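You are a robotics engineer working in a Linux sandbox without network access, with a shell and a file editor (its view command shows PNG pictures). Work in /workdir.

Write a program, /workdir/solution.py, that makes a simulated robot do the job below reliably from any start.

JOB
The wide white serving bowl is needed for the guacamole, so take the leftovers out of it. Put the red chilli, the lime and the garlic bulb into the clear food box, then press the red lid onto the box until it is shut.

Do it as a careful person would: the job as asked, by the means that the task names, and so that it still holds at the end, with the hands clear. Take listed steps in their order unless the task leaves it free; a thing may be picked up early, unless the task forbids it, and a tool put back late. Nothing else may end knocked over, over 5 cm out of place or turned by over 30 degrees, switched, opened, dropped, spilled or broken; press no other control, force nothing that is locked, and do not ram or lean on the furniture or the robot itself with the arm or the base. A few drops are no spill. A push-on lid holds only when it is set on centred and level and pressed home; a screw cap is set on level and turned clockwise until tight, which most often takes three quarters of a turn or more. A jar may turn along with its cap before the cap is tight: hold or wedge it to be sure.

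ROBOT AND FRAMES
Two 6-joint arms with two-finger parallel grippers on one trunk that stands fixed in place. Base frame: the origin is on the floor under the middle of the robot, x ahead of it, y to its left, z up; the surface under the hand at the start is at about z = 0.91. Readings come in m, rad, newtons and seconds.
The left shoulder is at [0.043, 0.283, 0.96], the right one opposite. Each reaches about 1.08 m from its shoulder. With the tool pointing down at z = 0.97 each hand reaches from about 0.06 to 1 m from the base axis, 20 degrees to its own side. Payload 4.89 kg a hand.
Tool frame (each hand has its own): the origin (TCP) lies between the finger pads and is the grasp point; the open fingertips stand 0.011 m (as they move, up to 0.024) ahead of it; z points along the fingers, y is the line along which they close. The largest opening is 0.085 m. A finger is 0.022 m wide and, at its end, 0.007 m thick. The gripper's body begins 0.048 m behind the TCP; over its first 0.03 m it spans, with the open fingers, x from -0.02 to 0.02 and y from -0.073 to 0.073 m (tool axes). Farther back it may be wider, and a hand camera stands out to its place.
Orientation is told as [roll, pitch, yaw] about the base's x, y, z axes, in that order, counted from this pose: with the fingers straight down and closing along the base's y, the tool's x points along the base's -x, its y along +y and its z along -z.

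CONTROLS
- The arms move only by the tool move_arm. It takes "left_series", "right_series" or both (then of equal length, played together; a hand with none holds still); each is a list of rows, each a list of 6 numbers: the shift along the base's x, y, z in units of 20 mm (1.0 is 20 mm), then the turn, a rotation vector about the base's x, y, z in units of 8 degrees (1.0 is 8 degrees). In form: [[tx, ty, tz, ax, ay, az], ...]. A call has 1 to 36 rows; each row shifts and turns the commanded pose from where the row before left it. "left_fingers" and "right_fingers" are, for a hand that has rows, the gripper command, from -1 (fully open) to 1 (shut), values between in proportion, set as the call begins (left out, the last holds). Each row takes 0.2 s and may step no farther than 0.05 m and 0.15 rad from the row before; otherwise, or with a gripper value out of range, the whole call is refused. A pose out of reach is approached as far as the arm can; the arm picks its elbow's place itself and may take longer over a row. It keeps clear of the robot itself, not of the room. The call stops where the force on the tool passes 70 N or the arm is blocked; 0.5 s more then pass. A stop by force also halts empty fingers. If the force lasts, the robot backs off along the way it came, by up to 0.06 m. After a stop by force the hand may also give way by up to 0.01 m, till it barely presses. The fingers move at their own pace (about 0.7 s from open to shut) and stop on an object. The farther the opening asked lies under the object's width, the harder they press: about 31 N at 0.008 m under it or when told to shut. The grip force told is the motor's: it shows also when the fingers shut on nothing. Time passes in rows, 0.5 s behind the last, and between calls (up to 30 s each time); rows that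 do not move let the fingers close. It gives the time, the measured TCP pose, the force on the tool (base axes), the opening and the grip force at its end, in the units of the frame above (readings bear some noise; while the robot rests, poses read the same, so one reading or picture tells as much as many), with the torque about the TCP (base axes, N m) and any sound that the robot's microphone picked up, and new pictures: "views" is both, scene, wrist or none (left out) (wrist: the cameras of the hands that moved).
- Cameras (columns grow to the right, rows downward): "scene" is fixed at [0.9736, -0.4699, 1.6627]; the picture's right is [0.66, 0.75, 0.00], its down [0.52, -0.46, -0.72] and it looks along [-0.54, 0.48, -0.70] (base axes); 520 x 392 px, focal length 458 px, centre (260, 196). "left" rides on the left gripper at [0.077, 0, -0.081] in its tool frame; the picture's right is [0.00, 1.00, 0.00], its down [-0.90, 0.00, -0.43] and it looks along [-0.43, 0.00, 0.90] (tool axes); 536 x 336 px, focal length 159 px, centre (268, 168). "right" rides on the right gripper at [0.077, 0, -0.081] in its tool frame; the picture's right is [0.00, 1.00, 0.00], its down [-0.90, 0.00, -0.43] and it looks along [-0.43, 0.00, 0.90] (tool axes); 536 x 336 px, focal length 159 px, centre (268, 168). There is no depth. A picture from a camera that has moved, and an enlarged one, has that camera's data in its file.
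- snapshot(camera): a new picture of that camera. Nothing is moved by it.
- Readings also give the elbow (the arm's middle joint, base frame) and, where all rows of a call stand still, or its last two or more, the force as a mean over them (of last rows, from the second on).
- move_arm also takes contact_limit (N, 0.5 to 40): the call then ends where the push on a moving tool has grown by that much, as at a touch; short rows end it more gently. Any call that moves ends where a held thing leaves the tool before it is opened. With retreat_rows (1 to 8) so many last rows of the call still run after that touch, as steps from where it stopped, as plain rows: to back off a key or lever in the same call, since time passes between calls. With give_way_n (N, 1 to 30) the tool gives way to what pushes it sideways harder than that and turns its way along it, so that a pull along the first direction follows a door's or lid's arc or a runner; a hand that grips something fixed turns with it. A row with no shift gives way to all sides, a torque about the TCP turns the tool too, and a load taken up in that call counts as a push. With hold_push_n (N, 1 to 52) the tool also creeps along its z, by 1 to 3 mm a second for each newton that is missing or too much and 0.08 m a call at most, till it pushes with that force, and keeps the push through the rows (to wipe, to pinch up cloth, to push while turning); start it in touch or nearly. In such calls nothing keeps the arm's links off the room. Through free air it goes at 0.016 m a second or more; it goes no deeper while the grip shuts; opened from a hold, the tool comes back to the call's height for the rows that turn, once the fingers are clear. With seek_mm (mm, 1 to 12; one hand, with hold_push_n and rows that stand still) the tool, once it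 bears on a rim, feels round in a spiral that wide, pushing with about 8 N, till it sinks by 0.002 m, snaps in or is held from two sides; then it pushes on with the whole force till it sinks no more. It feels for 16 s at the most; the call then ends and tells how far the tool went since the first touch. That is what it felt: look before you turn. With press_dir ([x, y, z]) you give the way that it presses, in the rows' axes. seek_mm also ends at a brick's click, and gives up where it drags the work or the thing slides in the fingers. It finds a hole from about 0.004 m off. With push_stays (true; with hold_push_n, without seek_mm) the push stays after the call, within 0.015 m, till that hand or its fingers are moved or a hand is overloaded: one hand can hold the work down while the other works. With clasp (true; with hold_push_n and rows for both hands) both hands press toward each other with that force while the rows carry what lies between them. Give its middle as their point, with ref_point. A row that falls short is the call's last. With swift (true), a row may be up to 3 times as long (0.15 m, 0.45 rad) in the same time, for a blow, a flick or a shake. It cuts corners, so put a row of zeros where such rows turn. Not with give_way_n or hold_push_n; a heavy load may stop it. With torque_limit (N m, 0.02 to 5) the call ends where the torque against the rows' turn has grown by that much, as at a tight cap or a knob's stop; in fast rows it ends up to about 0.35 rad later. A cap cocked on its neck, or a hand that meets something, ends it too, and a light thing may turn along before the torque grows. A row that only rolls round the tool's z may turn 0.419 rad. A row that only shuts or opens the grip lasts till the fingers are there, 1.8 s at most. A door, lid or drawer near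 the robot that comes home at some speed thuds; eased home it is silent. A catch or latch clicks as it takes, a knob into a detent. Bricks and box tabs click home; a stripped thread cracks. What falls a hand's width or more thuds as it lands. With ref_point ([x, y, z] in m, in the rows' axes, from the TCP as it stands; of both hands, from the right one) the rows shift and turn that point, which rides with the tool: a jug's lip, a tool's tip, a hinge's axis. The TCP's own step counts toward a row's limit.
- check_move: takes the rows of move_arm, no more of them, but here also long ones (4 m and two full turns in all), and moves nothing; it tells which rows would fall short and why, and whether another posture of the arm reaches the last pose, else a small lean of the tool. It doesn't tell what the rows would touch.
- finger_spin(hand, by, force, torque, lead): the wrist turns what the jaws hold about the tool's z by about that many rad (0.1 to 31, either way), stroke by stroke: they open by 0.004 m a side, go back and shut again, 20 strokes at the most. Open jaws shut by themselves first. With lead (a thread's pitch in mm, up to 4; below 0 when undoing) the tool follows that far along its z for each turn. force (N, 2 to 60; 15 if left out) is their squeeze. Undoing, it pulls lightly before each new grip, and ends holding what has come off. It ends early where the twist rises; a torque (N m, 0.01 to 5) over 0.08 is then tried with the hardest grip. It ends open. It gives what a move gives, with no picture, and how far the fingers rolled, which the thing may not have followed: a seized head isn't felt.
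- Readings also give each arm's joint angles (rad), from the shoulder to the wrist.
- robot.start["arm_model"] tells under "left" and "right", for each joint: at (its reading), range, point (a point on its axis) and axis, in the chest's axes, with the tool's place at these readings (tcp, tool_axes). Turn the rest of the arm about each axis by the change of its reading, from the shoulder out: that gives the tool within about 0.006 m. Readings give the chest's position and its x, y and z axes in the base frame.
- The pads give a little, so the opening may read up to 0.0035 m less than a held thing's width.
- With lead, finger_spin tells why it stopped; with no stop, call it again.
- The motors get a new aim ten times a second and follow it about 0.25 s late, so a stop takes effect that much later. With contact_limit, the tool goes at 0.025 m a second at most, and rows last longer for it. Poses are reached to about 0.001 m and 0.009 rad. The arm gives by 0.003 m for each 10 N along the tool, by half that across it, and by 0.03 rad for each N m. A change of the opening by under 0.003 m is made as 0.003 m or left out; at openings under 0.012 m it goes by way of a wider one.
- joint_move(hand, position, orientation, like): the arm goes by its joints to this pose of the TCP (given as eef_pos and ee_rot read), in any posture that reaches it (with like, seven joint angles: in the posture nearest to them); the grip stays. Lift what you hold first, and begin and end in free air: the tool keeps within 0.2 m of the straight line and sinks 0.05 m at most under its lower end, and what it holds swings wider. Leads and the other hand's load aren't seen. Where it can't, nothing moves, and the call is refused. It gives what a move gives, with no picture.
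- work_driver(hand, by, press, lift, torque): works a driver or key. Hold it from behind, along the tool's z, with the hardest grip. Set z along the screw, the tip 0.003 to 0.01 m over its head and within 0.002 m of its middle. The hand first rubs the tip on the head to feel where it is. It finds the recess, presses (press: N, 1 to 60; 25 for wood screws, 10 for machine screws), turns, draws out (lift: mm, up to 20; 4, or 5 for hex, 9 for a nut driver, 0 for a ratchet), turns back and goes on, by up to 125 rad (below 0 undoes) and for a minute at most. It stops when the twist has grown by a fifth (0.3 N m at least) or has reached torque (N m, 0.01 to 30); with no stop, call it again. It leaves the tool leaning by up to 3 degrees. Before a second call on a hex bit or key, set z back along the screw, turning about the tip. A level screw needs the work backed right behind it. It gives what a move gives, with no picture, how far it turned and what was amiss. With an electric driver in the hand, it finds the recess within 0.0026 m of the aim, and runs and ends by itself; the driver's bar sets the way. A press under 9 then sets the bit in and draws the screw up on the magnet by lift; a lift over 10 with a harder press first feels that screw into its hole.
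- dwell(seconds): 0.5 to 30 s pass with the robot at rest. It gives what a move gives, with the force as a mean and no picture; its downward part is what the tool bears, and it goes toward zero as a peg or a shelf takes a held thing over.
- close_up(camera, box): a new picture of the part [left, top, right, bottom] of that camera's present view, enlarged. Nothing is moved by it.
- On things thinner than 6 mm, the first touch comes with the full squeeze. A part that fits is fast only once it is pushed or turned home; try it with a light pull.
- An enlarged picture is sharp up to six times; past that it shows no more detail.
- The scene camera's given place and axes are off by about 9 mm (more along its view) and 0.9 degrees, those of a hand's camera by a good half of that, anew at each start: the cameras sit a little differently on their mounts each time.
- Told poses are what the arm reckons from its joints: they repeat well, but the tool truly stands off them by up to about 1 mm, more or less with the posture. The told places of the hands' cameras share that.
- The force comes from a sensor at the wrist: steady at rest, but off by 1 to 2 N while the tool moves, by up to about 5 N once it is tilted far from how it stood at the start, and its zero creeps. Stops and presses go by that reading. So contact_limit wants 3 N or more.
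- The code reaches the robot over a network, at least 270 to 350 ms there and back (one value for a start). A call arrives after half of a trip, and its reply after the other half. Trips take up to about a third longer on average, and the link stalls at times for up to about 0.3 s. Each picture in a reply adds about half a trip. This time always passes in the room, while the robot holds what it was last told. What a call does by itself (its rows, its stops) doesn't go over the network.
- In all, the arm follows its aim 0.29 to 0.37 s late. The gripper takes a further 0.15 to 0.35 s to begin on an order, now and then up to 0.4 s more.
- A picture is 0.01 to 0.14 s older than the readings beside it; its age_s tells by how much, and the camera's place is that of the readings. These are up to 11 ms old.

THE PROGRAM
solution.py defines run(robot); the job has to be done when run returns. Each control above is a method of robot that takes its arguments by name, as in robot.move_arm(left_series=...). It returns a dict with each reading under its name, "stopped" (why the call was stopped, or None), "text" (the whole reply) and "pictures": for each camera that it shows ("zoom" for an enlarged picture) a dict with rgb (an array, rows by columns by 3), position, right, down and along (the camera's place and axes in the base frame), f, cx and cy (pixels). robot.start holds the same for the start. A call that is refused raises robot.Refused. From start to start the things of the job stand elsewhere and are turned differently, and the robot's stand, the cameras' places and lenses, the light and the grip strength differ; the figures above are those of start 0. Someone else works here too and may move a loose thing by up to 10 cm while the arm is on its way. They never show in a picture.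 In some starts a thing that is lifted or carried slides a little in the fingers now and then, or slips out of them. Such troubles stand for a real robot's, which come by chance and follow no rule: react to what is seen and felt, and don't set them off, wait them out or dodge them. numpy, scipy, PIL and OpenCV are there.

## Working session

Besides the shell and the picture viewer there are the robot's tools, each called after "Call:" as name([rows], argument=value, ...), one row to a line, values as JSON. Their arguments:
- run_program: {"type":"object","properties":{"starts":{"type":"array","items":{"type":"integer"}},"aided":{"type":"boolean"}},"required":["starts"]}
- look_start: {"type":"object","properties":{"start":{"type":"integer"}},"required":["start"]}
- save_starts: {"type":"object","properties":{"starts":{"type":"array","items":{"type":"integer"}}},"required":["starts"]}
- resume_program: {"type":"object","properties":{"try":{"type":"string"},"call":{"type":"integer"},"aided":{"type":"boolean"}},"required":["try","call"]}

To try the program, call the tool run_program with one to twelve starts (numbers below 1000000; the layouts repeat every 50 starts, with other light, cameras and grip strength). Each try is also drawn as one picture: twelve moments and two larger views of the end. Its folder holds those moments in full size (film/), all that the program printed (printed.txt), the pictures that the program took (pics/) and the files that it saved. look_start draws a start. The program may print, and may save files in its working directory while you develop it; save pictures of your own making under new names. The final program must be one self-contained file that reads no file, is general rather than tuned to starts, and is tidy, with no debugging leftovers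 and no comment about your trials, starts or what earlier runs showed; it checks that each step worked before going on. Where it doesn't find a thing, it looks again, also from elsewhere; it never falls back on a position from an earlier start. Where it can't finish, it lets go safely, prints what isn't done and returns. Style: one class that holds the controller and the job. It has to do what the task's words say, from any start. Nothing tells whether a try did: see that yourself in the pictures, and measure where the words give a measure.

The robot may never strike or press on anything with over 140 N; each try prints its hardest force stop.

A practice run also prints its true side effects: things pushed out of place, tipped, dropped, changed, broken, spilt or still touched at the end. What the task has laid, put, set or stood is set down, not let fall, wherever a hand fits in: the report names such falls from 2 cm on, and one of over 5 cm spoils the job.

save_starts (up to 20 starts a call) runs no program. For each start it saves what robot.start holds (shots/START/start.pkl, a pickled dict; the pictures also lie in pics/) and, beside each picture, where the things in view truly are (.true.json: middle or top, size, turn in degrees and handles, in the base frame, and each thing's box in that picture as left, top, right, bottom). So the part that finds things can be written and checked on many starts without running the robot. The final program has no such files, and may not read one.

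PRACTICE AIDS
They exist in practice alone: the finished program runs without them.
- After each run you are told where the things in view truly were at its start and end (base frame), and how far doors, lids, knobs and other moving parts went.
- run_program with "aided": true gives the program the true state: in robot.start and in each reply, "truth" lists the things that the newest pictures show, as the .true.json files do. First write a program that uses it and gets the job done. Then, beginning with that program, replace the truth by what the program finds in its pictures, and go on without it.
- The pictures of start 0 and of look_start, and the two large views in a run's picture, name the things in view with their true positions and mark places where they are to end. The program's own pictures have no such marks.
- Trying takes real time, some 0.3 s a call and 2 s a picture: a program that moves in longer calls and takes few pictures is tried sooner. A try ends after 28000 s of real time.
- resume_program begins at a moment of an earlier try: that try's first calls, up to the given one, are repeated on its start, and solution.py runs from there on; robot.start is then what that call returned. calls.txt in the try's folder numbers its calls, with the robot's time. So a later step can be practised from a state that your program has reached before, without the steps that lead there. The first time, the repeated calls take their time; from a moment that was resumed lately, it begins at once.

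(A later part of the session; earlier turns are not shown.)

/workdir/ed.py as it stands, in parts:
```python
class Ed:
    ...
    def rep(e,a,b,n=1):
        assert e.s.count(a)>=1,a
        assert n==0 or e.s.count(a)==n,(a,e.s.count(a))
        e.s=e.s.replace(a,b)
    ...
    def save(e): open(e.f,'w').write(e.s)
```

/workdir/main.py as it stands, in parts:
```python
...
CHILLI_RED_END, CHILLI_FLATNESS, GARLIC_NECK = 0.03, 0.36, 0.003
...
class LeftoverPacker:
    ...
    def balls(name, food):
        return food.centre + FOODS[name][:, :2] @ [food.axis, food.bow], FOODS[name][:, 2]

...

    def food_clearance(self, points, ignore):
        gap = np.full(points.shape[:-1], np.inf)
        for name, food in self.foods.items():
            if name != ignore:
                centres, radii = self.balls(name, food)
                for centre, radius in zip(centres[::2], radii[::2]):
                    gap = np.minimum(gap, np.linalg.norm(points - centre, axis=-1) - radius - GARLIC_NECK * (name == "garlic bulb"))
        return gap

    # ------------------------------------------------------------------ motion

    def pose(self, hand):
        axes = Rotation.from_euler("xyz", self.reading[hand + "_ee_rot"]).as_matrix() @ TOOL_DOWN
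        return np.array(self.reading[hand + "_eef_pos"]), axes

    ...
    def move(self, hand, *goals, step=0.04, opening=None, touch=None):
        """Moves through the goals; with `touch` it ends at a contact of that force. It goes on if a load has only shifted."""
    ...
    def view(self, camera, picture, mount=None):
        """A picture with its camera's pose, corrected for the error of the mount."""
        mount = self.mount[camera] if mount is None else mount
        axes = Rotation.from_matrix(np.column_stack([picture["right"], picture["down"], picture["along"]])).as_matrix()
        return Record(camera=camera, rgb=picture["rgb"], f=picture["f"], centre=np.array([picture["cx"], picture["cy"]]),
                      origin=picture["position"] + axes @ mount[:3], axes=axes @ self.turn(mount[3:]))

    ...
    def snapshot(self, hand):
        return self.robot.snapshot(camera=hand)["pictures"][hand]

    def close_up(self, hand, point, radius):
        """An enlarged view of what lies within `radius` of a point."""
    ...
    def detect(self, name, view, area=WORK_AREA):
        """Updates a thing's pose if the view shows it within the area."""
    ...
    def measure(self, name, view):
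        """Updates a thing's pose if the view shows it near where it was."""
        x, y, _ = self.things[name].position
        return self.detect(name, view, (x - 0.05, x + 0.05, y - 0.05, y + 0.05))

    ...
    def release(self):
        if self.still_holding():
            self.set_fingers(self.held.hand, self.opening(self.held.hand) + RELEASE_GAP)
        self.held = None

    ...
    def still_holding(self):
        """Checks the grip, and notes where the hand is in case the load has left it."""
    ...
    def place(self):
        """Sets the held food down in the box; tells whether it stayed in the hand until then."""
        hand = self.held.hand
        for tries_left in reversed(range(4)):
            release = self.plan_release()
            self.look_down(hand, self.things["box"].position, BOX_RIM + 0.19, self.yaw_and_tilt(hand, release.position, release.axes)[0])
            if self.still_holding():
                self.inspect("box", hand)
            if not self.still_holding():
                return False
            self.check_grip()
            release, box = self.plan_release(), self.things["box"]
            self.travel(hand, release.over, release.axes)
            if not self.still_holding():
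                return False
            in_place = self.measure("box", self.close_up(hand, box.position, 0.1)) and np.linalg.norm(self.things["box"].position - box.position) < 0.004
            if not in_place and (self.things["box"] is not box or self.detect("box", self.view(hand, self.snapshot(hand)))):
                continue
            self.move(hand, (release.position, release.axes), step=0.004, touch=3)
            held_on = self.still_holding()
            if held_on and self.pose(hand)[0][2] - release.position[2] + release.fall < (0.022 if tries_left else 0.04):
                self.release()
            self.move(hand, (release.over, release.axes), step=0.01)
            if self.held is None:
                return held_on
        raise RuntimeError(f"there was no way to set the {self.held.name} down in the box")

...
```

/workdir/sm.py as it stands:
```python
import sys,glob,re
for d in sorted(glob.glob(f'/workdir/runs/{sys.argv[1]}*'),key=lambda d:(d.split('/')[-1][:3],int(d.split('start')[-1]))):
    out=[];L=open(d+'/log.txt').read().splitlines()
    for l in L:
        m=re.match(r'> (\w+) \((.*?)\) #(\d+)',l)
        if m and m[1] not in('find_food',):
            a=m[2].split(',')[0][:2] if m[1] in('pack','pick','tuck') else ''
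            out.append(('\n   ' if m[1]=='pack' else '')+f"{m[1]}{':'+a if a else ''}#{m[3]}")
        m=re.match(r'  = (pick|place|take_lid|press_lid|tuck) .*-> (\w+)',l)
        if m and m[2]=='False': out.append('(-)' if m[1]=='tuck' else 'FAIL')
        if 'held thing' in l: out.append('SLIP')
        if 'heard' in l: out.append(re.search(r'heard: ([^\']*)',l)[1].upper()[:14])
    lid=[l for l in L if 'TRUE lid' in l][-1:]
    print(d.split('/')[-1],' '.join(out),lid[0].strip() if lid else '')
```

```bash
cd /workdir && cat dev/wrap.py | head -120; cat lg.sh; python3 sm.py 061 | head -80
```

```text
# ---- development wrapper
import time as _time, pickle as _pickle
_LOG = open("log.txt", "w")
def _fmt(v):
    if isinstance(v, np.ndarray):
        return str(np.round(v, 4).tolist()) if v.size <= 3 else (f"R(h={np.degrees(np.arctan2(v[1,0],v[0,0])):.1f},z={np.round(v[:,2],2).tolist()})" if v.shape == (3, 3) else f"arr{v.shape}")
    if isinstance(v, Record):
        return "view" if hasattr(v, "rgb") else "{" + " ".join(f"{k}={_fmt(x)}" for k, x in vars(v).items()) + "}"
    if isinstance(v, (float, np.floating)):
        return f"{v:.4f}"
    if isinstance(v, (tuple, list)):
        return "(" + ",".join(_fmt(x) for x in v[:4]) + ")"
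        return "{" + " ".join(str(k) for k in v) + "}"
    return str(v)
class _Spy:
    def __init__(self, robot):
        self._r = robot; self.start = robot.start; self.Refused = robot.Refused; self.truth = {}; self.n = 0; self.t = 0; self.seen = set()
    def __getattr__(self, name):
        def call(**kw):
            r = getattr(self._r, name)(**kw); self.n += 1; self.t = r.get("t", self.t)
            for x in r.get("truth") or []:
                key = (x.get("centre"), x.get("yaw"), x.get("tilt"))
                if x["name"] not in self.seen:
                    self.seen.add(x["name"]); print("      THING", x["name"], x.get("centre"), x.get("size"), x.get("foot_top_z"), file=_LOG)
                if x["name"] in ("chilli", "lime", "garlic bulb", "food box", "lid", "serving bowl") and self.truth.get(x["name"]) != key:
                    self.truth[x["name"]] = key; print(f"      TRUE {x['name']} {key}", file=_LOG)
            if name == "move_arm":
                h = "left" if "left_series" in kw else "right"
                heard = [l for l in r["text"].splitlines() if l.startswith("heard")]
                print(f"    #{self.n} t={self.t} {h[0]} rows={len(kw[h+'_series'])} {r[h+'_eef_pos']} {r[h+'_ee_rot']} w={r[h+'_width']}/{r[h+'_finger_force']} F={r[h+'_contact_force']} {str(r['stopped'] or '')[:48] + (r['stopped'] or '')[-_TAIL:]} {heard or ''}", file=_LOG)
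            _LOG.flush()
            return r
        return call
_DUMP = []; _TAIL = 1
def _trace(name):
    inner = getattr(LeftoverPacker, name)
    def outer(self, *a, **k):
        if name in _ENTER:
            print(f"> {name} {_fmt(a[:2])} #{self.robot.n}", file=_LOG)
        out = inner(self, *a, **k)
        if name == "check_pinch":
            g = self.held.grip; print("  grip", _fmt(g.position), np.round(np.degrees(Rotation.from_matrix(g.axes @ TOOL_DOWN).as_euler("ZYX")), 2), file=_LOG)
        print(f"  = {name} {a[0] if a and isinstance(a[0], str) else ''} -> {_fmt(out)}", file=_LOG); _LOG.flush()
        if name in ("spot", "fit_outline") and _SAVE:
            _DUMP.append((name, a, k, out, self.robot.n, dict(self.things), dict(self.robot.truth)))
        return out
    setattr(LeftoverPacker, name, outer)
_SAVE = True
_ENTER = ("pack", "pick", "place", "tuck", "find_food", "search_counter", "take_lid", "lay_lid", "nudge_lid", "press_lid", "let_go", "set_aside")
for _n in _ENTER + ("spot", "fit_outline", "plan_grasp", "plan_release", "plan_tuck", "calibrate", "plan_pinch", "check_pinch", "off_seat", "rough_lid"):
    if hasattr(LeftoverPacker, _n):
        _trace(_n)
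def run(robot):
    packer = LeftoverPacker(_Spy(robot))
    try:
        packer.run()
    finally:
        _pickle.dump((packer.tone, packer.mount, _DUMP), open("dump.pkl", "wb"))
        print("sim time", packer.robot.t, "calls", packer.robot.n)
#!/bin/sh
# lg.sh run from-pattern nlines
sed -n "/$2/,\$p" $(ls -d runs/$1 runs/$1* 2>/dev/null | head -1)/log.txt | grep -v "${4:-spot lime\|spot garlic\|fit_outline\|find_food}" | sed 's/: the force on the t.*/ TOUCH/; s/ (left hand)//; s/ (right hand)//; s/stopped in //; s/^ *//' | cut -c1-200 | head -$3
061_start0 
   pack:ch#9 set_aside#12 pick:ga#12 THUD pick:ch#28 place#36 tuck:ch#49 (-) 
   pack:li#49 pick:li#52 place#60 tuck:li#73 tuck:li#81 (-) 
   pack:ga#81 pick:ga#84 place#94 take_lid#110 lay_lid#116 SLIP take_lid#126 lay_lid#132 press_lid#140 SNAP TRUE lid ([0.652, -0.096, 0.969], -85.0, 0)
061_start12 
   pack:ch#9 set_aside#12 pick:ga#12 pick:ch#28 place#36 tuck:ch#49 tuck:ch#57 (-) 
   pack:li#57 pick:li#60 place#68 tuck:li#81 
   pack:ga#89 pick:ga#92 place#100 take_lid#140 lay_lid#146 press_lid#154 SNAP TRUE lid ([0.549, -0.112, 0.969], -78.0, 0)
061_start15 
   pack:ch#9 set_aside#13 pick:ga#13 pick:ch#28 place#36 tuck:ch#49 tuck:ch#57 (-) 
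   pack:li#57 pick:li#60 place#68 tuck:li#82 tuck:li#92 (-) 
   pack:ga#92 pick:ga#95 place#103 take_lid#119 lay_lid#125 SLIP take_lid#128 lay_lid#134 press_lid#141 SNAP TRUE lid ([0.747, -0.082, 0.969], -84.0, 0)
061_start16 
   pack:ch#9 set_aside#12 pick:ga#12 pick:ch#28 place#36 tuck:ch#49 (-) 
   pack:li#49 pick:li#52 place#60 tuck:li#73 tuck:li#81 (-) 
   pack:ga#81 pick:ga#84 place#92 take_lid#108 lay_lid#114 press_lid#122 SNAP TRUE lid ([0.579, -0.05, 0.969], -3.0, 0)
061_start19 
   pack:ch#9 set_aside#12 pick:ga#12 pick:ch#28 place#36 tuck:ch#49 (-) 
   pack:li#49 pick:li#52 place#60 tuck:li#73 tuck:li#81 (-) 
   pack:ga#81 pick:ga#84 place#92 take_lid#108 lay_lid#114 SLIP take_lid#117 lay_lid#123 nudge_lid#130 press_lid#137 SNAP TRUE lid ([0.687, -0.053, 0.969], -166.0, 0)
061_start20 
   pack:ch#9 set_aside#12 pick:ga#12 pick:ch#28 place#36 tuck:ch#49 
   pack:li#57 pick:li#60 place#68 tuck:li#81 
   pack:ga#89 pick:ga#92 place#100 take_lid#134 lay_lid#140 press_lid#148 SNAP TRUE lid ([0.556, -0.095, 0.969], -107.0, 0)
061_start21 
   pack:ch#9 set_aside#13 pick:ga#13 pick:ch#28 place#37 tuck:ch#51 tuck:ch#61 
   pack:li#71 pick:li#74 place#83 tuck:li#97 tuck:li#107 (-) 
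   pack:ga#107 pick:ga#110 place#118 take_lid#134 lay_lid#140 SLIP take_lid#147 lay_lid#153 SLIP take_lid#156 FAIL take_lid#166 lay_lid#172 nudge_lid#180 press_lid#187 SNAP TRUE lid ([0.802, -0.126, 0.969], -170.0, 0)
061_start22 
   pack:ch#9 set_aside#12 pick:ga#12 pick:ch#28 place#36 tuck:ch#49 tuck:ch#57 (-) 
   pack:li#57 pick:li#60 place#68 tuck:li#81 
   pack:ga#89 pick:ga#92 place#100 take_lid#117 lay_lid#123 press_lid#130 SNAP TRUE lid ([0.739, -0.075, 0.969], -112.0, 0)
061_start23 
   pack:ch#9 set_aside#12 pick:ga#12 pick:ch#28 place#36 tuck:ch#49 tuck:ch#57 (-) 
   pack:li#57 pick:li#60 place#68 tuck:li#81 
   pack:ga#89 pick:ga#92 place#100 take_lid#116 lay_lid#122 press_lid#130 SNAP TRUE lid ([0.521, -0.099, 0.969], -168.0, 0)
061_start24 
   pack:ch#9 set_aside#12 pick:ga#12 pick:ch#28 place#36 tuck:ch#49 tuck:ch#57 (-) 
   pack:li#57 pick:li#60 place#68 tuck:li#81 tuck:li#89 (-) 
   pack:ga#89 pick:ga#92 FAIL pick:ga#99 place#107 take_lid#124 lay_lid#130 press_lid#141 SNAP TRUE lid ([0.43, -0.097, 0.969], 7.0, 0)
061_start25 
   pack:ch#9 set_aside#12 pick:ga#12 pick:ch#28 place#36 tuck:ch#49 tuck:ch#57 (-) 
   pack:li#57 pick:li#60 place#68 tuck:li#81 
   pack:ga#89 pick:ga#92 place#100 take_lid#122 lay_lid#128 nudge_lid#136 press_lid#143 SNAP TRUE lid ([0.657, -0.06, 0.969], -36.0, 0)
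061_start26 
   pack:ch#9 set_aside#12 pick:ga#12 pick:ch#28 place#36 tuck:ch#49 tuck:ch#57 (-) 
   pack:li#57 pick:li#60 place#68 tuck:li#81 
   pack:ga#89 pick:ga#92 place#100 take_lid#127 lay_lid#133 SLIP take_lid#136 lay_lid#142 press_lid#149 SNAP TRUE lid ([0.653, -0.057, 0.969], -116.0, 0)
```

```bash
cd /workdir && ./lg.sh 061_start12 "pack (garlic" 110 "spot lime\|spot chilli\|fit_outline\|find_food\|TRUE serv\|TRUE chilli"
```

```text
> pack (garlic bulb) #89
#90 t=198.0 l rows=13 [0.7974, 0.2602, 1.1089] [-0.002, 0.004, 0.185] w=0.0/25.3 F=[-0.2, 0.0, -0.6]  
= spot garlic bulb -> {centre=[0.7749, 0.2781, 0.944] axis=[-0.7112, -0.703, 0.0] bow=[0.0, -0.0, 0.0] error=0.0008}
= plan_grasp garlic bulb -> {score=-0.0086 position=[0.7749, 0.2771, 0.951] axes=R(h=-150.6,z=[0.0, 0.14, -0.99]) opening=0.0760 width=0.0520 room=0.0046}
> pick (garlic bulb,left) #92
#93 t=202.8 l rows=6 [0.7771, 0.2628, 1.0504] [0.122, -0.07, 0.515] w=0.076/0.0 F=[0.6, -0.1, 0.5]  
= spot garlic bulb -> {centre=[0.7748, 0.2766, 0.9424] axis=[0.6927, 0.7213, 0.0] bow=[-0.0, 0.0, 0.0] error=0.0007}
#95 t=208.1 l rows=19 [0.7764, 0.2745, 0.9641] [0.122, -0.07, 0.515] w=0.076/0.0 F=[0.5, -0.2, 0.9]  
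#96 t=210.8 l rows=9 [0.7773, 0.2766, 0.9513] [0.122, -0.07, 0.515] w=0.076/0.0 F=[0.8, 0.0, 0.4]  
#97 t=212.4 l rows=1 [0.7773, 0.2765, 0.9513] [0.122, -0.07, 0.515] w=0.058/0.0 F=[0.7, -0.2, 0.6]  
#98 t=213.6 l rows=1 [0.7773, 0.2765, 0.9513] [0.122, -0.07, 0.515] w=0.058/0.0 F=[0.8, 0.2, 0.5]  
#99 t=215.1 l rows=1 [0.7773, 0.2765, 0.9514] [0.122, -0.07, 0.515] w=0.0552/19.7 F=[0.7, -0.1, 0.5]  
TRUE garlic bulb ([0.773, 0.263, 1.046], 136.0, 21)
#100 t=217.9 l rows=9 [0.7768, 0.2626, 1.0503] [0.122, -0.07, 0.515] w=0.0552/19.9 F=[0.7, -0.2, -0.4]  
= pick garlic bulb -> True
> place () #100
= plan_release  -> {cost=0.0528 position=[0.54, -0.0853, 0.972] over=[0.54, -0.0853, 1.0189] axes=R(h=-142.7,z=[0.17, 0.53, -0.83]) opening=0.0642 fall=0.0251 perch=0.0000 local=[0.032, 0.002, 0.0]}
TRUE garlic bulb ([0.59, -0.074, 1.075], 149.0, 17)
#101 t=223.0 l rows=12 [0.5917, -0.0742, 1.0802] [0.0, 0.002, 0.738] w=0.0552/20.0 F=[-0.1, -0.1, -0.4]  
TRUE garlic bulb ([0.59, -0.074, 1.062], 149.0, 17)
#102 t=224.1 l rows=1 [0.5918, -0.0743, 1.0673] [0.002, 0.0, 0.738] w=0.0552/20.5 F=[0.1, -0.7, -0.4]  
= spot garlic bulb -> {centre=[0.5903, -0.077, 1.0579] axis=[-0.5431, -0.8339, 0.0983] bow=[0.0, 0.0, 0.0] error=0.0025}
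= plan_release  -> {cost=0.0466 position=[0.5422, -0.0866, 0.9731] over=[0.5422, -0.0866, 1.0218] axes=R(h=-140.2,z=[0.12, 0.39, -0.91]) opening=0.0642 fall=0.0233 perch=0.0000 local=[0.028, 0.0, 0.0]
TRUE garlic bulb ([0.543, -0.084, 1.017], 148.0, 39)
#106 t=230.4 l rows=6 [0.5443, -0.0859, 1.0221] [0.222, -0.361, 0.696] w=0.0552/19.7 F=[1.3, 0.2, 0.9]  
TRUE garlic bulb ([0.544, -0.084, 1.017], 148.0, 39)
= plan_release  -> {cost=0.0470 position=[0.5427, -0.0877, 0.9732] over=[0.5427, -0.0877, 1.0218] axes=R(h=-140.0,z=[0.12, 0.39, -0.91]) opening=0.0642 fall=0.0235 perch=0.0000 local=[0.028, 0.0, 0.0]
TRUE garlic bulb ([0.591, -0.075, 1.076], 149.0, 17)
#109 t=236.6 l rows=7 [0.5922, -0.0753, 1.0811] [0.0, 0.002, 0.735] w=0.0552/19.8 F=[0.0, -0.2, -0.1]  
TRUE garlic bulb ([0.591, -0.075, 1.062], 149.0, 17)
#110 t=237.8 l rows=1 [0.5922, -0.0753, 1.0673] [0.0, 0.0, 0.735] w=0.0552/20.4 F=[0.4, 0.1, -0.2]  
= spot garlic bulb -> {centre=[0.5916, -0.0775, 1.0558] axis=[-0.5457, -0.8321, 0.0988] bow=[0.0, 0.0, 0.0] error=0.0025}
= plan_release  -> {cost=0.0403 position=[0.5407, -0.0861, 0.9728] over=[0.5407, -0.0861, 1.0234] axes=R(h=-140.2,z=[0.12, 0.39, -0.91]) opening=0.0642 fall=0.0213 perch=0.0000 local=[0.03, 0.0, 0.0]}
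TRUE garlic bulb ([0.543, -0.083, 1.019], 148.0, 39)
#114 t=244.6 l rows=7 [0.5433, -0.0853, 1.0238] [0.216, -0.358, 0.695] w=0.0552/20.2 F=[1.0, 0.3, 0.7]  
= plan_release  -> {cost=0.0412 position=[0.5408, -0.0868, 0.9731] over=[0.5408, -0.0868, 1.0234] axes=R(h=-139.8,z=[0.12, 0.39, -0.91]) opening=0.0642 fall=0.0216 perch=0.0000 local=[0.03, 0.0, 0.0]}
TRUE garlic bulb ([0.592, -0.074, 1.076], 149.0, 19)
#117 t=251.0 l rows=7 [0.5924, -0.0741, 1.0804] [-0.002, -0.002, 0.74] w=0.0552/20.0 F=[-0.1, -0.1, -0.6]  
TRUE garlic bulb ([0.592, -0.074, 1.062], 149.0, 19)
#118 t=252.1 l rows=1 [0.5923, -0.074, 1.0674] [-0.002, -0.003, 0.74] w=0.0552/19.2 F=[-0.1, -0.2, -0.4]  
TRUE garlic bulb ([0.592, -0.074, 1.063], 149.0, 19)
= spot garlic bulb -> {centre=[0.5928, -0.0754, 1.0549] axis=[-0.5419, -0.8349, 0.0964] bow=[0.0, 0.0, 0.0] error=0.0025}
= plan_release  -> {cost=0.0417 position=[0.541, -0.0814, 0.974] over=[0.541, -0.0814, 1.0241] axes=R(h=-140.1,z=[-0.09, 0.4, -0.91]) opening=0.0642 fall=0.0220 perch=0.0000 local=[0.036, 0.0, 0.0]}
TRUE garlic bulb ([0.542, -0.078, 1.02], 150.0, 37)
#122 t=258.9 l rows=7 [0.5435, -0.0808, 1.0245] [0.372, -0.206, 0.696] w=0.0552/19.7 F=[1.6, 0.3, 0.6]  
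= plan_release  -> {cost=0.0417 position=[0.5415, -0.0823, 0.974] over=[0.5415, -0.0823, 1.0241] axes=R(h=-139.9,z=[-0.09, 0.4, -0.91]) opening=0.0642 fall=0.0220 perch=0.0000 local=[0.036, 0.0, 0.0]}
TRUE garlic bulb ([0.592, -0.074, 1.076], 149.0, 18)
#125 t=265.3 l rows=7 [0.5929, -0.0743, 1.0804] [0.003, 0.0, 0.737] w=0.0552/19.8 F=[-0.3, -0.1, -0.7]  
TRUE garlic bulb ([0.592, -0.074, 1.063], 149.0, 18)
#126 t=266.5 l rows=1 [0.593, -0.0743, 1.0674] [0.003, 0.0, 0.737] w=0.0552/19.7 F=[0.0, -0.6, -0.4]  
= spot garlic bulb -> {centre=[0.5938, -0.0744, 1.0517] axis=[-0.5439, -0.8334, 0.0981] bow=[0.0, 0.0, 0.0] error=0.0027}
= plan_release  -> {cost=0.0337 position=[0.5415, -0.087, 0.9721] over=[0.5415, -0.087, 1.0266] axes=R(h=42.1,z=[0.3, 0.27, -0.91]) opening=0.0642 fall=0.0175 perch=0.0022 local=[0.03, -0.004, 0.0]}
TRUE garlic bulb ([0.544, -0.084, 1.025], -32.0, 6)
#130 t=277.3 l rows=29 [0.5434, -0.085, 1.0273] [0.006, 0.421, -2.402] w=0.0548/19.5 F=[0.3, 0.1, 0.3]  
TRUE garlic bulb ([0.545, -0.084, 1.025], -32.0, 6)
TRUE garlic bulb ([0.545, -0.084, 0.971], -32.0, 6)
#132 t=281.7 l rows=14 [0.5439, -0.0846, 0.9727] [0.006, 0.421, -2.402] w=0.0548/19.6 F=[0.7, 0.6, 0.5]  
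TRUE lime ([0.547, -0.136, 0.937], 0.0, 0)
TRUE garlic bulb ([0.544, -0.087, 0.942], -30.0, 11)
#133 t=283.0 l rows=1 [0.5438, -0.0848, 0.972] [0.005, 0.421, -2.411] w=0.0636/0.1 F=[0.1, 0.6, 0.4]  
#134 t=285.1 l rows=6 [0.5436, -0.0848, 1.027] [0.005, 0.421, -2.411] w=0.0636/0.0 F=[0.6, 0.6, 0.1]  
= place  -> True
#135 t=287.1 l rows=5 [0.507, -0.1496, 1.0676] [0.002, 0.001, -2.409] w=0.0636/0.1 F=[0.4, -0.1, 0.0]  
= spot garlic bulb -> {centre=[0.5459, -0.0829, 0.9392] axis=[0.9532, -0.3023, 0.0] bow=[0.0, 0.0, -0.0] error=0.0011}
= pack garlic bulb -> None
#138 t=293.3 l rows=19 [0.4221, 0.5618, 1.1898] [-0.005, 0.0, 0.002] w=0.0636/0.0 F=[-0.1, -0.2, 0.0]  
THING scored avocado cube [1.031, -0.263, 0.952] [0.024, 0.023, 0.024] [0.94, 0.964]
THING small avocado half [1.05, -0.25, 0.95] [0.068, 0.054, 0.031] [0.935, 0.966]
#139 t=297.9 r rows=14 [0.7361, -0.2698, 1.0604] [-0.002, 0.002, 0.002] w=0.0852/0.0 F=[-0.3, -0.2, 0.5]  
= off_seat  -> (0.2194,-0.0610)
= plan_pinch  -> {cost=1.2944 hand=right side=1 grip={position=[0.0, 0.0432, 0.0374] axes=R(h=180.0,z=[0.0, 0.0, -1.0])} end=0}
> take_lid ({cost=1.2944 hand=right side=1 grip={position=[0.0, 0.0432, 0.0374] axes=R(h=180.0,z=[0.0, 0.0, -1.0])} end=0}) #140
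#141 t=303.0 r rows=14 [0.6363, -0.2701, 1.0191] [0.002, 0.003, 1.576] w=0.0244/0.2 F=[0.3, 0.0, 0.4]  
= rough_lid  -> {position=[0.6802, -0.2675, 0.9065] axes=R(h=-90.0,z=[-0.05, -0.01, 1.0]) error=0.0007}
#143 t=305.9 r rows=1 [0.6367, -0.2687, 0.993] [0.0, 0.004, 1.566] w=0.0244/0.1 F=[-0.1, -0.1, 0.6]  
#144 t=308.4 r rows=8 [0.637, -0.2685, 0.9563] [0.0, 0.004, 1.566] w=0.0244/0.0 F=[-0.3, -0.1, 0.4]  
#145 t=311.7 r rows=11 [0.6368, -0.2684, 0.9469] [-0.002, 0.004, 1.566] w=0.0244/0.1 F=[-0.4, 0.1, 1.1] row 11: the force on thet 
#146 t=313.4 r rows=1 [0.6368, -0.2684, 0.9474] [-0.002, 0.004, 1.566] w=0.012/35.2 F=[-0.1, 0.5, 2.1]  
= take_lid  -> True
> lay_lid (0) #146
TRUE lid ([0.564, -0.09, 0.994], -78.0, 0)
#147 t=316.9 r rows=13 [0.5222, -0.0986, 1.023] [0.004, -0.001, 1.782] w=0.012/35.0 F=[0.3, -0.3, -0.2]  
grip [0.0008, 0.0429, 0.038] [-0.04 -0.03 -0.66]
= check_pinch  -> True
TRUE lid ([0.55, -0.112, 0.981], -78.0, 1)
#149 t=319.2 r rows=4 [0.5071, -0.12, 1.0097] [-0.014, 0.002, 1.782] w=0.012/34.5 F=[0.5, -0.4, 0.1]  
TRUE lid ([0.548, -0.112, 0.981], -78.0, 1)
#150 t=320.5 r rows=1 [0.5056, -0.1202, 1.0099] [-0.014, 0.002, 1.782] w=0.012/35.1 F=[-0.1, 0.3, -0.2]  
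TRUE lid ([0.549, -0.113, 0.971], -78.0, 0)
#151 t=322.0 r rows=1 [0.5056, -0.1201, 1.0099] [-0.014, 0.002, 1.782] w=0.0208/0.2 F=[0.0, -0.4, 0.1]  
#152 t=323.6 r rows=3 [0.5058, -0.1204, 1.0347] [-0.014, 0.002, 1.782] w=0.0208/0.1 F=[0.2, -0.2, 0.0]  
= lay_lid  -> None
#153 t=325.4 r rows=4 [0.536, -0.0557, 1.0707] [0.0, 0.0, 1.784] w=0.0208/0.0 F=[0.2, -0.1, 0.0]  
= rough_lid  -> {position=[0.5478, -0.113, 0.9647] axes=R(h=-78.5,z=[0.05, 0.01, 1.0]) error=0.0001}
= off_seat  -> (0.0010,-0.0085)
> press_lid (right) #154
#155 t=328.2 r rows=4 [0.5476, -0.1127, 1.0279] [0.001, -0.002, 1.782] w=0.0/28.2 F=[0.1, 0.0, 0.3]  
TRUE food box ([0.549, -0.112, 0.94], 102.0, 0)
TRUE lime ([0.548, -0.136, 0.937], 0.0, 0)
TRUE garlic bulb ([0.545, -0.087, 0.942], -30.0, 11)
TRUE lid ([0.549, -0.112, 0.969], -78.0, 0)
#156 t=334.2 r rows=28 [0.5484, -0.1124, 0.998] [-0.001, 0.0, 1.784] w=0.0/24.9 F=[-0.8, 0.0, 3.3] row 26: the force on thet ['heard: snap']
#157 t=335.9 r rows=4 [0.5479, -0.1132, 1.0271] [0.0, 0.0, 1.784] w=0.0/27.9 F=[0.2, 0.3, -0.5]  
#158 t=339.9 r rows=15 [0.42, -0.5583, 1.1894] [0.0, -0.003, -0.002] w=0.0/27.9 F=[0.3, 0.1, 0.5]  
= press_lid right -> True
```

```bash
cd /workdir && ./lg.sh 061_start0 "set_aside" 40 "spot lime\|spot chilli\|fit_outline\|find_food\|TRUE serv"
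```

```text
> set_aside (chilli,left) #12
= plan_grasp lime -> {score=-0.0130 position=[0.667, 0.2243, 0.9521] axes=R(h=86.6,z=[0.0, 0.0, -1.0]) opening=0.0795 width=0.0555 room=0.0009}
= plan_grasp garlic bulb -> {score=-0.0099 position=[0.6393, 0.1812, 0.9575] axes=R(h=-152.7,z=[-0.09, 0.1, -0.99]) opening=0.0760 width=0.0520 room=0.0034}
> pick (garlic bulb,left) #12
#13 t=29.1 r rows=11 [0.4207, -0.5612, 1.1895] [0.004, -0.004, 0.0] w=0.0851/0.0 F=[-0.4, 0.4, 0.1]  
#14 t=32.5 l rows=10 [0.6482, 0.1705, 1.056] [0.136, 0.039, 0.478] w=0.0763/0.0 F=[-0.1, -0.1, 0.1]  
= spot garlic bulb -> {centre=[0.6377, 0.1805, 0.953] axis=[-0.2288, 0.9735, 0.0] bow=[-0.0, -0.0, 0.0] error=0.0014}
#16 t=37.8 l rows=19 [0.6381, 0.1783, 0.9696] [0.136, 0.038, 0.48] w=0.0763/0.0 F=[0.3, -0.2, 0.4]  
TRUE chilli ([0.69, 0.205, 0.928], -112.0, 10)
TRUE lime ([0.663, 0.227, 0.942], -34.0, 2)
#17 t=40.6 l rows=9 [0.6374, 0.1793, 0.9567] [0.136, 0.04, 0.48] w=0.0763/0.2 F=[0.6, 0.4, -0.3]  
TRUE chilli ([0.731, 0.192, 0.943], -89.0, 67)
TRUE lime ([0.662, 0.226, 0.941], -44.0, 2)
TRUE garlic bulb ([0.645, 0.183, 0.948], -39.0, 41)
#18 t=42.2 l rows=1 [0.6374, 0.1794, 0.9569] [0.135, 0.04, 0.48] w=0.0583/0.1 F=[0.4, 0.4, 0.8]  ['heard: thud']
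TRUE chilli ([0.711, 0.188, 0.928], -87.0, 170)
TRUE lime ([0.662, 0.225, 0.941], -44.0, 2)
#19 t=43.4 l rows=1 [0.6374, 0.1794, 0.9569] [0.135, 0.04, 0.48] w=0.0583/0.0 F=[0.7, 0.6, 0.4]  
TRUE chilli ([0.713, 0.188, 0.928], -90.0, 173)
#20 t=45.0 l rows=1 [0.6375, 0.1792, 0.9574] [0.135, 0.038, 0.48] w=0.0563/18.3 F=[0.4, 0.4, 0.4]  
TRUE lime ([0.663, 0.226, 0.941], -44.0, 2)
TRUE garlic bulb ([0.654, 0.174, 1.047], -39.0, 41)
#21 t=47.7 l rows=9 [0.6468, 0.1697, 1.0556] [0.135, 0.04, 0.48] w=0.0563/17.8 F=[0.5, 0.5, -1.6]  
= pick garlic bulb -> True
TRUE garlic bulb ([0.705, 0.239, 1.047], 171.0, 41)
#22 t=52.9 l rows=21 [0.7091, 0.2451, 1.056] [0.14, 0.036, -2.14] w=0.0563/17.8 F=[0.7, -0.3, -1.4]  
TRUE chilli ([0.702, 0.188, 0.927], -106.0, 120)
TRUE garlic bulb ([0.718, 0.236, 0.957], 174.0, 31)
#23 t=58.0 l rows=21 [0.7212, 0.2412, 0.9647] [0.139, 0.039, -2.138] w=0.0563/17.9 F=[0.6, 0.9, -1.0] row 21 TOUCH
TRUE chilli ([0.692, 0.186, 0.926], -111.0, 81)
TRUE garlic bulb ([0.719, 0.236, 0.95], 171.0, 18)
#24 t=59.5 l rows=1 [0.7211, 0.2413, 0.9647] [0.14, 0.037, -2.138] w=0.0652/0.0 F=[0.5, 0.7, -0.8]  
#25 t=62.1 l rows=8 [0.7091, 0.2455, 1.0561] [0.14, 0.037, -2.138] w=0.0652/0.0 F=[0.4, 0.6, 0.0]  
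= set_aside chilli -> None
#26 t=64.1 l rows=5 [0.6567, 0.1512, 1.1083] [0.003, 0.0, -2.142] w=0.0652/0.0 F=[0.3, 0.3, -0.1]  
= spot garlic bulb -> {centre=[0.7207, 0.2377, 0.9471] axis=[0.1532, -0.9882, 0.0] bow=[0.0, 0.0, -0.0] error=0.0010}
= plan_grasp chilli -> {score=-0.0002 position=[0.6894, 0.1716, 0.9446] axes=R(h=-116.1,z=[0.0, 0.0, -1.0]) opening=0.0270 width=0.0170 room=0.0050}
> pick (chilli,left) #28
#29 t=72.4 l rows=26 [0.688, 0.1704, 1.0452] [0.001, 0.004, 1.115] w=0.0272/0.1 F=[0.2, 0.2, 0.4]  
#31 t=78.0 l rows=19 [0.6883, 0.1716, 0.9574] [0.001, 0.004, 1.115] w=0.0272/0.1 F=[0.4, -0.2, 0.8]  
```

```bash
cd /workdir && ./lg.sh 061_start12 "pack (garlic" 60 "spot lime\|spot chilli\|find_food\|TRUE serv\|TRUE chilli\|TRUE garl" | grep -v "plan_" | cut -c1-170 | sed -n 10,60p; grep -m3 "food box" runs/061_start12/log.txt; ls runs/061_start12 runs/061_start12/pics | head -80 | tr '\n' ' '
```

```text
#97 t=212.4 l rows=1 [0.7773, 0.2765, 0.9513] [0.122, -0.07, 0.515] w=0.058/0.0 F=[0.7, -0.2, 0.6]  
#98 t=213.6 l rows=1 [0.7773, 0.2765, 0.9513] [0.122, -0.07, 0.515] w=0.058/0.0 F=[0.8, 0.2, 0.5]  
#99 t=215.1 l rows=1 [0.7773, 0.2765, 0.9514] [0.122, -0.07, 0.515] w=0.0552/19.7 F=[0.7, -0.1, 0.5]  
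#100 t=217.9 l rows=9 [0.7768, 0.2626, 1.0503] [0.122, -0.07, 0.515] w=0.0552/19.9 F=[0.7, -0.2, -0.4]  
= pick garlic bulb -> True
> place () #100
#101 t=223.0 l rows=12 [0.5917, -0.0742, 1.0802] [0.0, 0.002, 0.738] w=0.0552/20.0 F=[-0.1, -0.1, -0.4]  
#102 t=224.1 l rows=1 [0.5918, -0.0743, 1.0673] [0.002, 0.0, 0.738] w=0.0552/20.5 F=[0.1, -0.7, -0.4]  
= fit_outline box -> {position=[0.5478, -0.1128, 0.968] axes=R(h=102.1,z=[0.0, 0.0, 1.0]) share=0.9276 sure=True}
= spot garlic bulb -> {centre=[0.5903, -0.077, 1.0579] axis=[-0.5431, -0.8339, 0.0983] bow=[0.0, 0.0, 0.0] error=0.0025}
#106 t=230.4 l rows=6 [0.5443, -0.0859, 1.0221] [0.222, -0.361, 0.696] w=0.0552/19.7 F=[1.3, 0.2, 0.9]  
= fit_outline box -> {position=[0.5487, -0.1139, 0.968] axes=R(h=102.4,z=[0.0, 0.0, 1.0]) share=0.5106 sure=False}
= fit_outline box -> {position=[0.5487, -0.1139, 0.968] axes=R(h=102.4,z=[0.0, 0.0, 1.0]) share=0.5106 sure=False}
= fit_outline box -> {position=[0.5484, -0.1139, 0.968] axes=R(h=102.3,z=[0.0, 0.0, 1.0]) share=0.6099 sure=True}
= fit_outline box -> {position=[0.5484, -0.1139, 0.968] axes=R(h=102.3,z=[0.0, 0.0, 1.0]) share=0.6028 sure=True}
#109 t=236.6 l rows=7 [0.5922, -0.0753, 1.0811] [0.0, 0.002, 0.735] w=0.0552/19.8 F=[0.0, -0.2, -0.1]  
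#110 t=237.8 l rows=1 [0.5922, -0.0753, 1.0673] [0.0, 0.0, 0.735] w=0.0552/20.4 F=[0.4, 0.1, -0.2]  
= fit_outline box -> {position=[0.5479, -0.113, 0.968] axes=R(h=102.1,z=[0.0, 0.0, 1.0]) share=0.9605 sure=True}
= spot garlic bulb -> {centre=[0.5916, -0.0775, 1.0558] axis=[-0.5457, -0.8321, 0.0988] bow=[0.0, 0.0, 0.0] error=0.0025}
#114 t=244.6 l rows=7 [0.5433, -0.0853, 1.0238] [0.216, -0.358, 0.695] w=0.0552/20.2 F=[1.0, 0.3, 0.7]  
= fit_outline box -> {position=[0.5487, -0.1137, 0.968] axes=R(h=102.6,z=[0.0, 0.0, 1.0]) share=0.4823 sure=False}
= fit_outline box -> {position=[0.5487, -0.1137, 0.968] axes=R(h=102.6,z=[0.0, 0.0, 1.0]) share=0.4823 sure=False}
= fit_outline box -> {position=[0.5482, -0.1137, 0.968] axes=R(h=102.5,z=[0.0, 0.0, 1.0]) share=0.6099 sure=True}
= fit_outline box -> {position=[0.5482, -0.1137, 0.968] axes=R(h=102.5,z=[0.0, 0.0, 1.0]) share=0.6028 sure=True}
#117 t=251.0 l rows=7 [0.5924, -0.0741, 1.0804] [-0.002, -0.002, 0.74] w=0.0552/20.0 F=[-0.1, -0.1, -0.6]  
#118 t=252.1 l rows=1 [0.5923, -0.074, 1.0674] [-0.002, -0.003, 0.74] w=0.0552/19.2 F=[-0.1, -0.2, -0.4]  
= fit_outline box -> {position=[0.548, -0.1129, 0.968] axes=R(h=102.1,z=[0.0, 0.0, 1.0]) share=0.9474 sure=True}
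= spot garlic bulb -> {centre=[0.5928, -0.0754, 1.0549] axis=[-0.5419, -0.8349, 0.0964] bow=[0.0, 0.0, 0.0] error=0.0025}
#122 t=258.9 l rows=7 [0.5435, -0.0808, 1.0245] [0.372, -0.206, 0.696] w=0.0552/19.7 F=[1.6, 0.3, 0.6]  
= fit_outline box -> {position=[0.5487, -0.114, 0.968] axes=R(h=102.4,z=[0.0, 0.0, 1.0]) share=0.5368 sure=False}
= fit_outline box -> {position=[0.5487, -0.114, 0.968] axes=R(h=102.4,z=[0.0, 0.0, 1.0]) share=0.5294 sure=False}
= fit_outline box -> {position=[0.5485, -0.1139, 0.968] axes=R(h=102.2,z=[0.0, 0.0, 1.0]) share=0.6250 sure=True}
= fit_outline box -> {position=[0.5485, -0.1139, 0.968] axes=R(h=102.3,z=[0.0, 0.0, 1.0]) share=0.6250 sure=True}
#125 t=265.3 l rows=7 [0.5929, -0.0743, 1.0804] [0.003, 0.0, 0.737] w=0.0552/19.8 F=[-0.3, -0.1, -0.7]  
#126 t=266.5 l rows=1 [0.593, -0.0743, 1.0674] [0.003, 0.0, 0.737] w=0.0552/19.7 F=[0.0, -0.6, -0.4]  
= fit_outline box -> {position=[0.5478, -0.1127, 0.968] axes=R(h=102.1,z=[0.0, 0.0, 1.0]) share=0.9671 sure=True}
= spot garlic bulb -> {centre=[0.5938, -0.0744, 1.0517] axis=[-0.5439, -0.8334, 0.0981] bow=[0.0, 0.0, 0.0] error=0.0027}
#130 t=277.3 l rows=29 [0.5434, -0.085, 1.0273] [0.006, 0.421, -2.402] w=0.0548/19.5 F=[0.3, 0.1, 0.3]  
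= fit_outline box -> {position=[0.5476, -0.1133, 0.968] axes=R(h=102.2,z=[0.0, 0.0, 1.0]) share=0.7521 sure=True}
= fit_outline box -> {position=[0.5476, -0.1133, 0.968] axes=R(h=102.2,z=[0.0, 0.0, 1.0]) share=0.7521 sure=True}
#132 t=281.7 l rows=14 [0.5439, -0.0846, 0.9727] [0.006, 0.421, -2.402] w=0.0548/19.6 F=[0.7, 0.6, 0.5]  
TRUE lime ([0.547, -0.136, 0.937], 0.0, 0)
      THING food box [0.547, -0.1, 0.94] [0.162, 0.09, 0.061] [0.91, 0.971]
      TRUE food box ([0.547, -0.1, 0.94], 100.0, 0)
      TRUE food box ([0.549, -0.113, 0.94], 102.0, 0)
runs/061_start12: calls.txt dump.pkl film film.png log.txt pics printed.txt solution.py  runs/061_start12/pics: 000_left.json 000_left.png 000_right.json 000_right.png 000_scene.json 000_scene.png 002_left.json 002_left.png 003_right.json 003_right.png 006_left.json 006_left.png 007_right.json 007_right.png 009_left.json 009_left.png 010_right.json 010_right.png 013_zoom.json 013_zoom.png 014_zoom.json 014_zoom.png 017_zoom.json 017_zoom.png 035_zoom.json 035_zoom.png 036_zoom.json 036_zoom.png 039_zoom.json 039_zoom.png 051_zoom.json 051_zoom.png 052_zoom.json 052_zoom.png 053_zoom.json 053_zoom.png 055_zoom.json 055_zoom.png 062_zoom.json 062_zoom.png 063_zoom.json 063_zoom.png 072_zoom.json 072_zoom.png 073_zoom.json 073_zoom.png 076_zoom.json 076_zoom.png 077_zoom.json 077_zoom.png 079_zoom.json 079_zoom.png 091_zoom.json 091_zoom.png 092_zoom.json 092_zoom.png 093_zoom.json 093_zoom.png 095_zoom.json 095_zoom.png 102_zoom.json 102_zoom.png 103_zoom.json 103_zoom.png 111_zoom.json 111_zoom.png 112_zoom.json 112_zoom.png 115_zoom.json 
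```

```bash
cd /workdir && sed -n 1,45p runs/061_start0/log.txt | cut -c1-200; grep -c thud runs/0[56]*/log.txt | grep -v ":0"
```

```text
      THING chilli [0.694, 0.204, 0.928] [0.123, 0.018, 0.02] [0.915, 0.941]
      TRUE chilli ([0.694, 0.204, 0.928], -108.0, 13)
      THING food box [0.652, -0.096, 0.94] [0.162, 0.09, 0.061] [0.91, 0.971]
      TRUE food box ([0.652, -0.096, 0.94], 95.0, 0)
      THING lime [0.665, 0.227, 0.941] [0.059, 0.048, 0.046] [0.918, 0.964]
      TRUE lime ([0.665, 0.227, 0.941], -34.0, 0)
      THING garlic bulb [0.645, 0.183, 0.948] [0.056, 0.056, 0.051] [0.903, 0.994]
      TRUE garlic bulb ([0.645, 0.183, 0.948], -41.0, 41)
      THING serving bowl [0.69, 0.2, 0.96] [0.25, 0.246, 0.1] [0.91, 1.01]
      TRUE serving bowl ([0.69, 0.2, 0.96], -90.0, 0)
      THING lid [0.63, -0.341, 0.918] [0.17, 0.098, 0.017] [0.91, 0.927]
      TRUE lid ([0.63, -0.341, 0.918], -90.0, 0)
      THING black phone [0.828, -0.254, 0.914] [0.14, 0.068, 0.009] [0.91, 0.919]
      THING potato masher [0.71, 0.57, 0.94] [0.257, 0.09, 0.06] [0.91, 0.97]
    #1 t=3.1 l rows=11 [0.5594, 0.2405, 1.17] [0.0, -0.002, -1.399] w=0.0851/0.1 F=[0.3, 0.5, 0.2]  
    #4 t=7.2 l rows=11 [0.5195, 0.2001, 1.0998] [0.002, -0.004, 0.002] w=0.0851/0.1 F=[0.9, 0.9, -0.2]  
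      THING fork [0.79, 0.57, 0.921] [0.195, 0.025, 0.022] [0.91, 0.932]
    #7 t=11.3 l rows=11 [0.5594, 0.2399, 1.1199] [0.002, 0.002, 1.4] w=0.0851/0.1 F=[-0.1, 0.8, 0.0]  
  = calibrate left -> True
  = calibrate right -> True
  = fit_outline box -> {position=[0.6521, -0.0942, 0.968] axes=R(h=95.0,z=[0.0, 0.0, 1.0]) share=0.4243 sure=False}
  = fit_outline bowl -> {position=[0.6903, 0.1999, 1.0095] axes=R(h=-0.0,z=[0.0, 0.0, 1.0]) share=0.7300 sure=True}
  = fit_outline lid -> {position=[0.6315, -0.3397, 0.91] axes=R(h=90.1,z=[0.0, 0.0, 1.0]) share=0.6823 sure=True}
> pack (chilli) #9
> find_food (chilli,bowl) #9
      THING dab of avocado pulp [0.972, 0.124, 0.938] [0.037, 0.019, 0.027] [0.925, 0.952]
      THING scored avocado cube [0.955, -0.011, 0.95] [0.023, 0.041, 0.017] [0.941, 0.959]
      THING blue glass mixing bowl [1.057, 0.131, 0.964] [0.241, 0.241, 0.108] [0.91, 1.018]
      THING big avocado half [0.964, -0.053, 0.955] [0.115, 0.073, 0.039] [0.935, 0.974]
    #10 t=19.9 l rows=6 [0.6988, 0.2561, 1.1075] [0.002, 0.002, 1.396] w=0.0851/0.0 F=[0.7, 0.1, -0.5]  
  = fit_outline bowl -> {position=[0.6898, 0.1996, 1.0095] axes=R(h=0.0,z=[0.0, 0.0, 1.0]) share=1.0000 sure=True}
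  = spot chilli -> {centre=[0.6924, 0.2028, 0.9264] axis=[-0.3192, -0.9476, 0.0145] bow=[0.0075, -0.0025, 0.0] error=0.0004}
  = spot lime -> {centre=[0.667, 0.2243, 0.9408] axis=[-0.8348, 0.5505, -0.0064] bow=[-0.0, -0.0, 0.0] error=0.0006}
  = spot garlic bulb -> {centre=[0.6387, 0.1819, 0.9506] axis=[0.6713, -0.7412, 0.0] bow=[0.0, 0.0, -0.0] error=0.0015}
  = find_food chilli -> None
  = plan_grasp chilli -> {score=-0.0138 position=[0.6886, 0.1915, 0.9449] axes=R(h=-108.6,z=[0.0, 0.0, -1.0]) opening=0.0270 width=0.0170 room=-0.0091}
> set_aside (chilli,left) #12
  = plan_grasp lime -> {score=-0.0130 position=[0.667, 0.2243, 0.9521] axes=R(h=86.6,z=[0.0, 0.0, -1.0]) opening=0.0795 width=0.0555 room=0.0009}
  = plan_grasp garlic bulb -> {score=-0.0099 position=[0.6393, 0.1812, 0.9575] axes=R(h=-152.7,z=[-0.09, 0.1, -0.99]) opening=0.0760 width=0.0520 room=0.0034}
> pick (garlic bulb,left) #12
    #13 t=29.1 r rows=11 [0.4207, -0.5612, 1.1895] [0.004, -0.004, 0.0] w=0.0851/0.0 F=[-0.4, 0.4, 0.1]  
    #14 t=32.5 l rows=10 [0.6482, 0.1705, 1.056] [0.136, 0.039, 0.478] w=0.0763/0.0 F=[-0.1, -0.1, 0.1]  
  = spot garlic bulb -> {centre=[0.6377, 0.1805, 0.953] axis=[-0.2288, 0.9735, 0.0] bow=[-0.0, -0.0, 0.0] error=0.0014}
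    #16 t=37.8 l rows=19 [0.6381, 0.1783, 0.9696] [0.136, 0.038, 0.48] w=0.0763/0.0 F=[0.3, -0.2, 0.4]  
      TRUE chilli ([0.69, 0.205, 0.928], -112.0, 10)
runs/060_start21/log.txt:1
runs/061_start0/log.txt:1
```

```bash
cd /workdir && cp main.py main_061.py && cat ed.py && cat dev/spotdbg.py | head -30 && python3 - <<'EOF'
from ed import Ed
e=Ed()
e.rep('''    def food_clearance(self, points, ignore):
        gap = np.full(points.shape[:-1], np.inf)
        for name, food in self.foods.items():
            if name != ignore:
                centres, radii = self.balls(name, food)
                for centre, radius in zip(centres[::2], radii[::2]):
                    gap = np.minimum(gap, np.linalg.norm(points - centre, axis=-1) - radius - GARLIC_NECK * (name == "garlic bulb"))
        return gap
''','''    def food_clearance(self, points, ignore):
        """Distance of points from the foods, allowing for ends that stand higher than is seen from above."""
        gap = np.full(points.shape[:-1], np.inf)
        for name, food in self.foods.items():
            if name != ignore:
                centres, radii = self.balls(name, food)
                for centre, radius in zip(centres[::2], radii[::2]):
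                    offset = abs(points - centre)
                    offset[..., 2] = np.maximum(offset[..., 2] - 0.25 * np.linalg.norm(centre - food.centre), 0)
                    gap = np.minimum(gap, np.linalg.norm(offset, axis=-1) - radius - GARLIC_NECK * (name == "garlic bulb"))
        return gap
''')
e.rep('''            in_place = self.measure("box", self.close_up(hand, box.position, 0.1)) and np.linalg.norm(self.things["box"].position - box.position) < 0.004
            if not in_place and (self.things["box"] is not box or self.detect("box", self.view(hand, self.snapshot(hand)))):
                continue
            self.move(hand, (release.position, release.axes), step=0.004, touch=3)
            held_on = self.still_holding()
            if held_on and self.pose(hand)[0][2] - release.position[2] + release.fall < (0.022 if tries_left else 0.04):
                self.release()
''','''            if not self.measure("box", self.close_up(hand, box.position, 0.1)):
                self.detect("box", self.view(hand, self.snapshot(hand)))
            if np.linalg.norm(self.things["box"].position - box.position) > 0.004:
                continue
            self.move(hand, (release.position, release.axes), step=0.004, touch=3)
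            held_on = self.still_holding()
            fall = release.fall + self.pose(hand)[0][2] - release.position[2]
            if held_on and fall < (np.clip(release.fall + 0.004, 0.022, 0.03) if tries_left else 0.04):
                self.release()
''')
e.save()
EOF
```

```text
class Ed:
    def __init__(e,f='/workdir/main.py'): e.f=f; e.s=open(f).read()
    def rep(e,a,b,n=1):
        assert e.s.count(a)>=1,a
        assert n==0 or e.s.count(a)==n,(a,e.s.count(a))
        e.s=e.s.replace(a,b)
    def between(e,a,b,new):
        i=e.s.index(a); j=e.s.index(b,i); e.s=e.s[:i]+new+e.s[j:]
    def save(e): open(e.f,'w').write(e.s)
import sys,pickle,glob
sys.path.insert(0,'/workdir')
import numpy as np, cv2
import main
from main import *
def packer_for(run):
    d=sorted(glob.glob(f'/workdir/runs/{run}'))[0]
    tone,mount,dump=pickle.load(open(d+'/dump.pkl','rb'))
    p=LeftoverPacker.__new__(LeftoverPacker); p.tone=tone; p.mount=mount; p.foods={}; p.held=None
    return p,dump
if __name__=="__main__":
    p,dump=packer_for(sys.argv[1]); food=sys.argv[2]; calls=[int(x) for x in sys.argv[3:]]
    tiles=[]
    for name,a,k,out,n,things,truth in dump:
        if name=='spot' and a[0].startswith(food) and n in calls:
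            p.things=things
            nm,view,point,radius=a[:4]
            v=p.facing_view(view,point,radius+HALF_LENGTH[nm]+0.02)
            outl,hiding=p.food_blobs(nm,v,p.vessel_at(point)=='bowl')
            im=v.rgb.copy(); im2=v.rgb.copy(); im2[hiding]=(0,0,255)
            for o in outl: cv2.polylines(im2,[o],True,(255,0,0),1)
            r=p.spot(*a,**k)
            print(n,len(outl),r)
            tiles.append(np.vstack([cv2.resize(im,(330,330)),cv2.resize(im2,(330,330))]))
    cv2.imwrite('/workdir/v/spot.png',np.hstack(tiles)[...,::-1])
```

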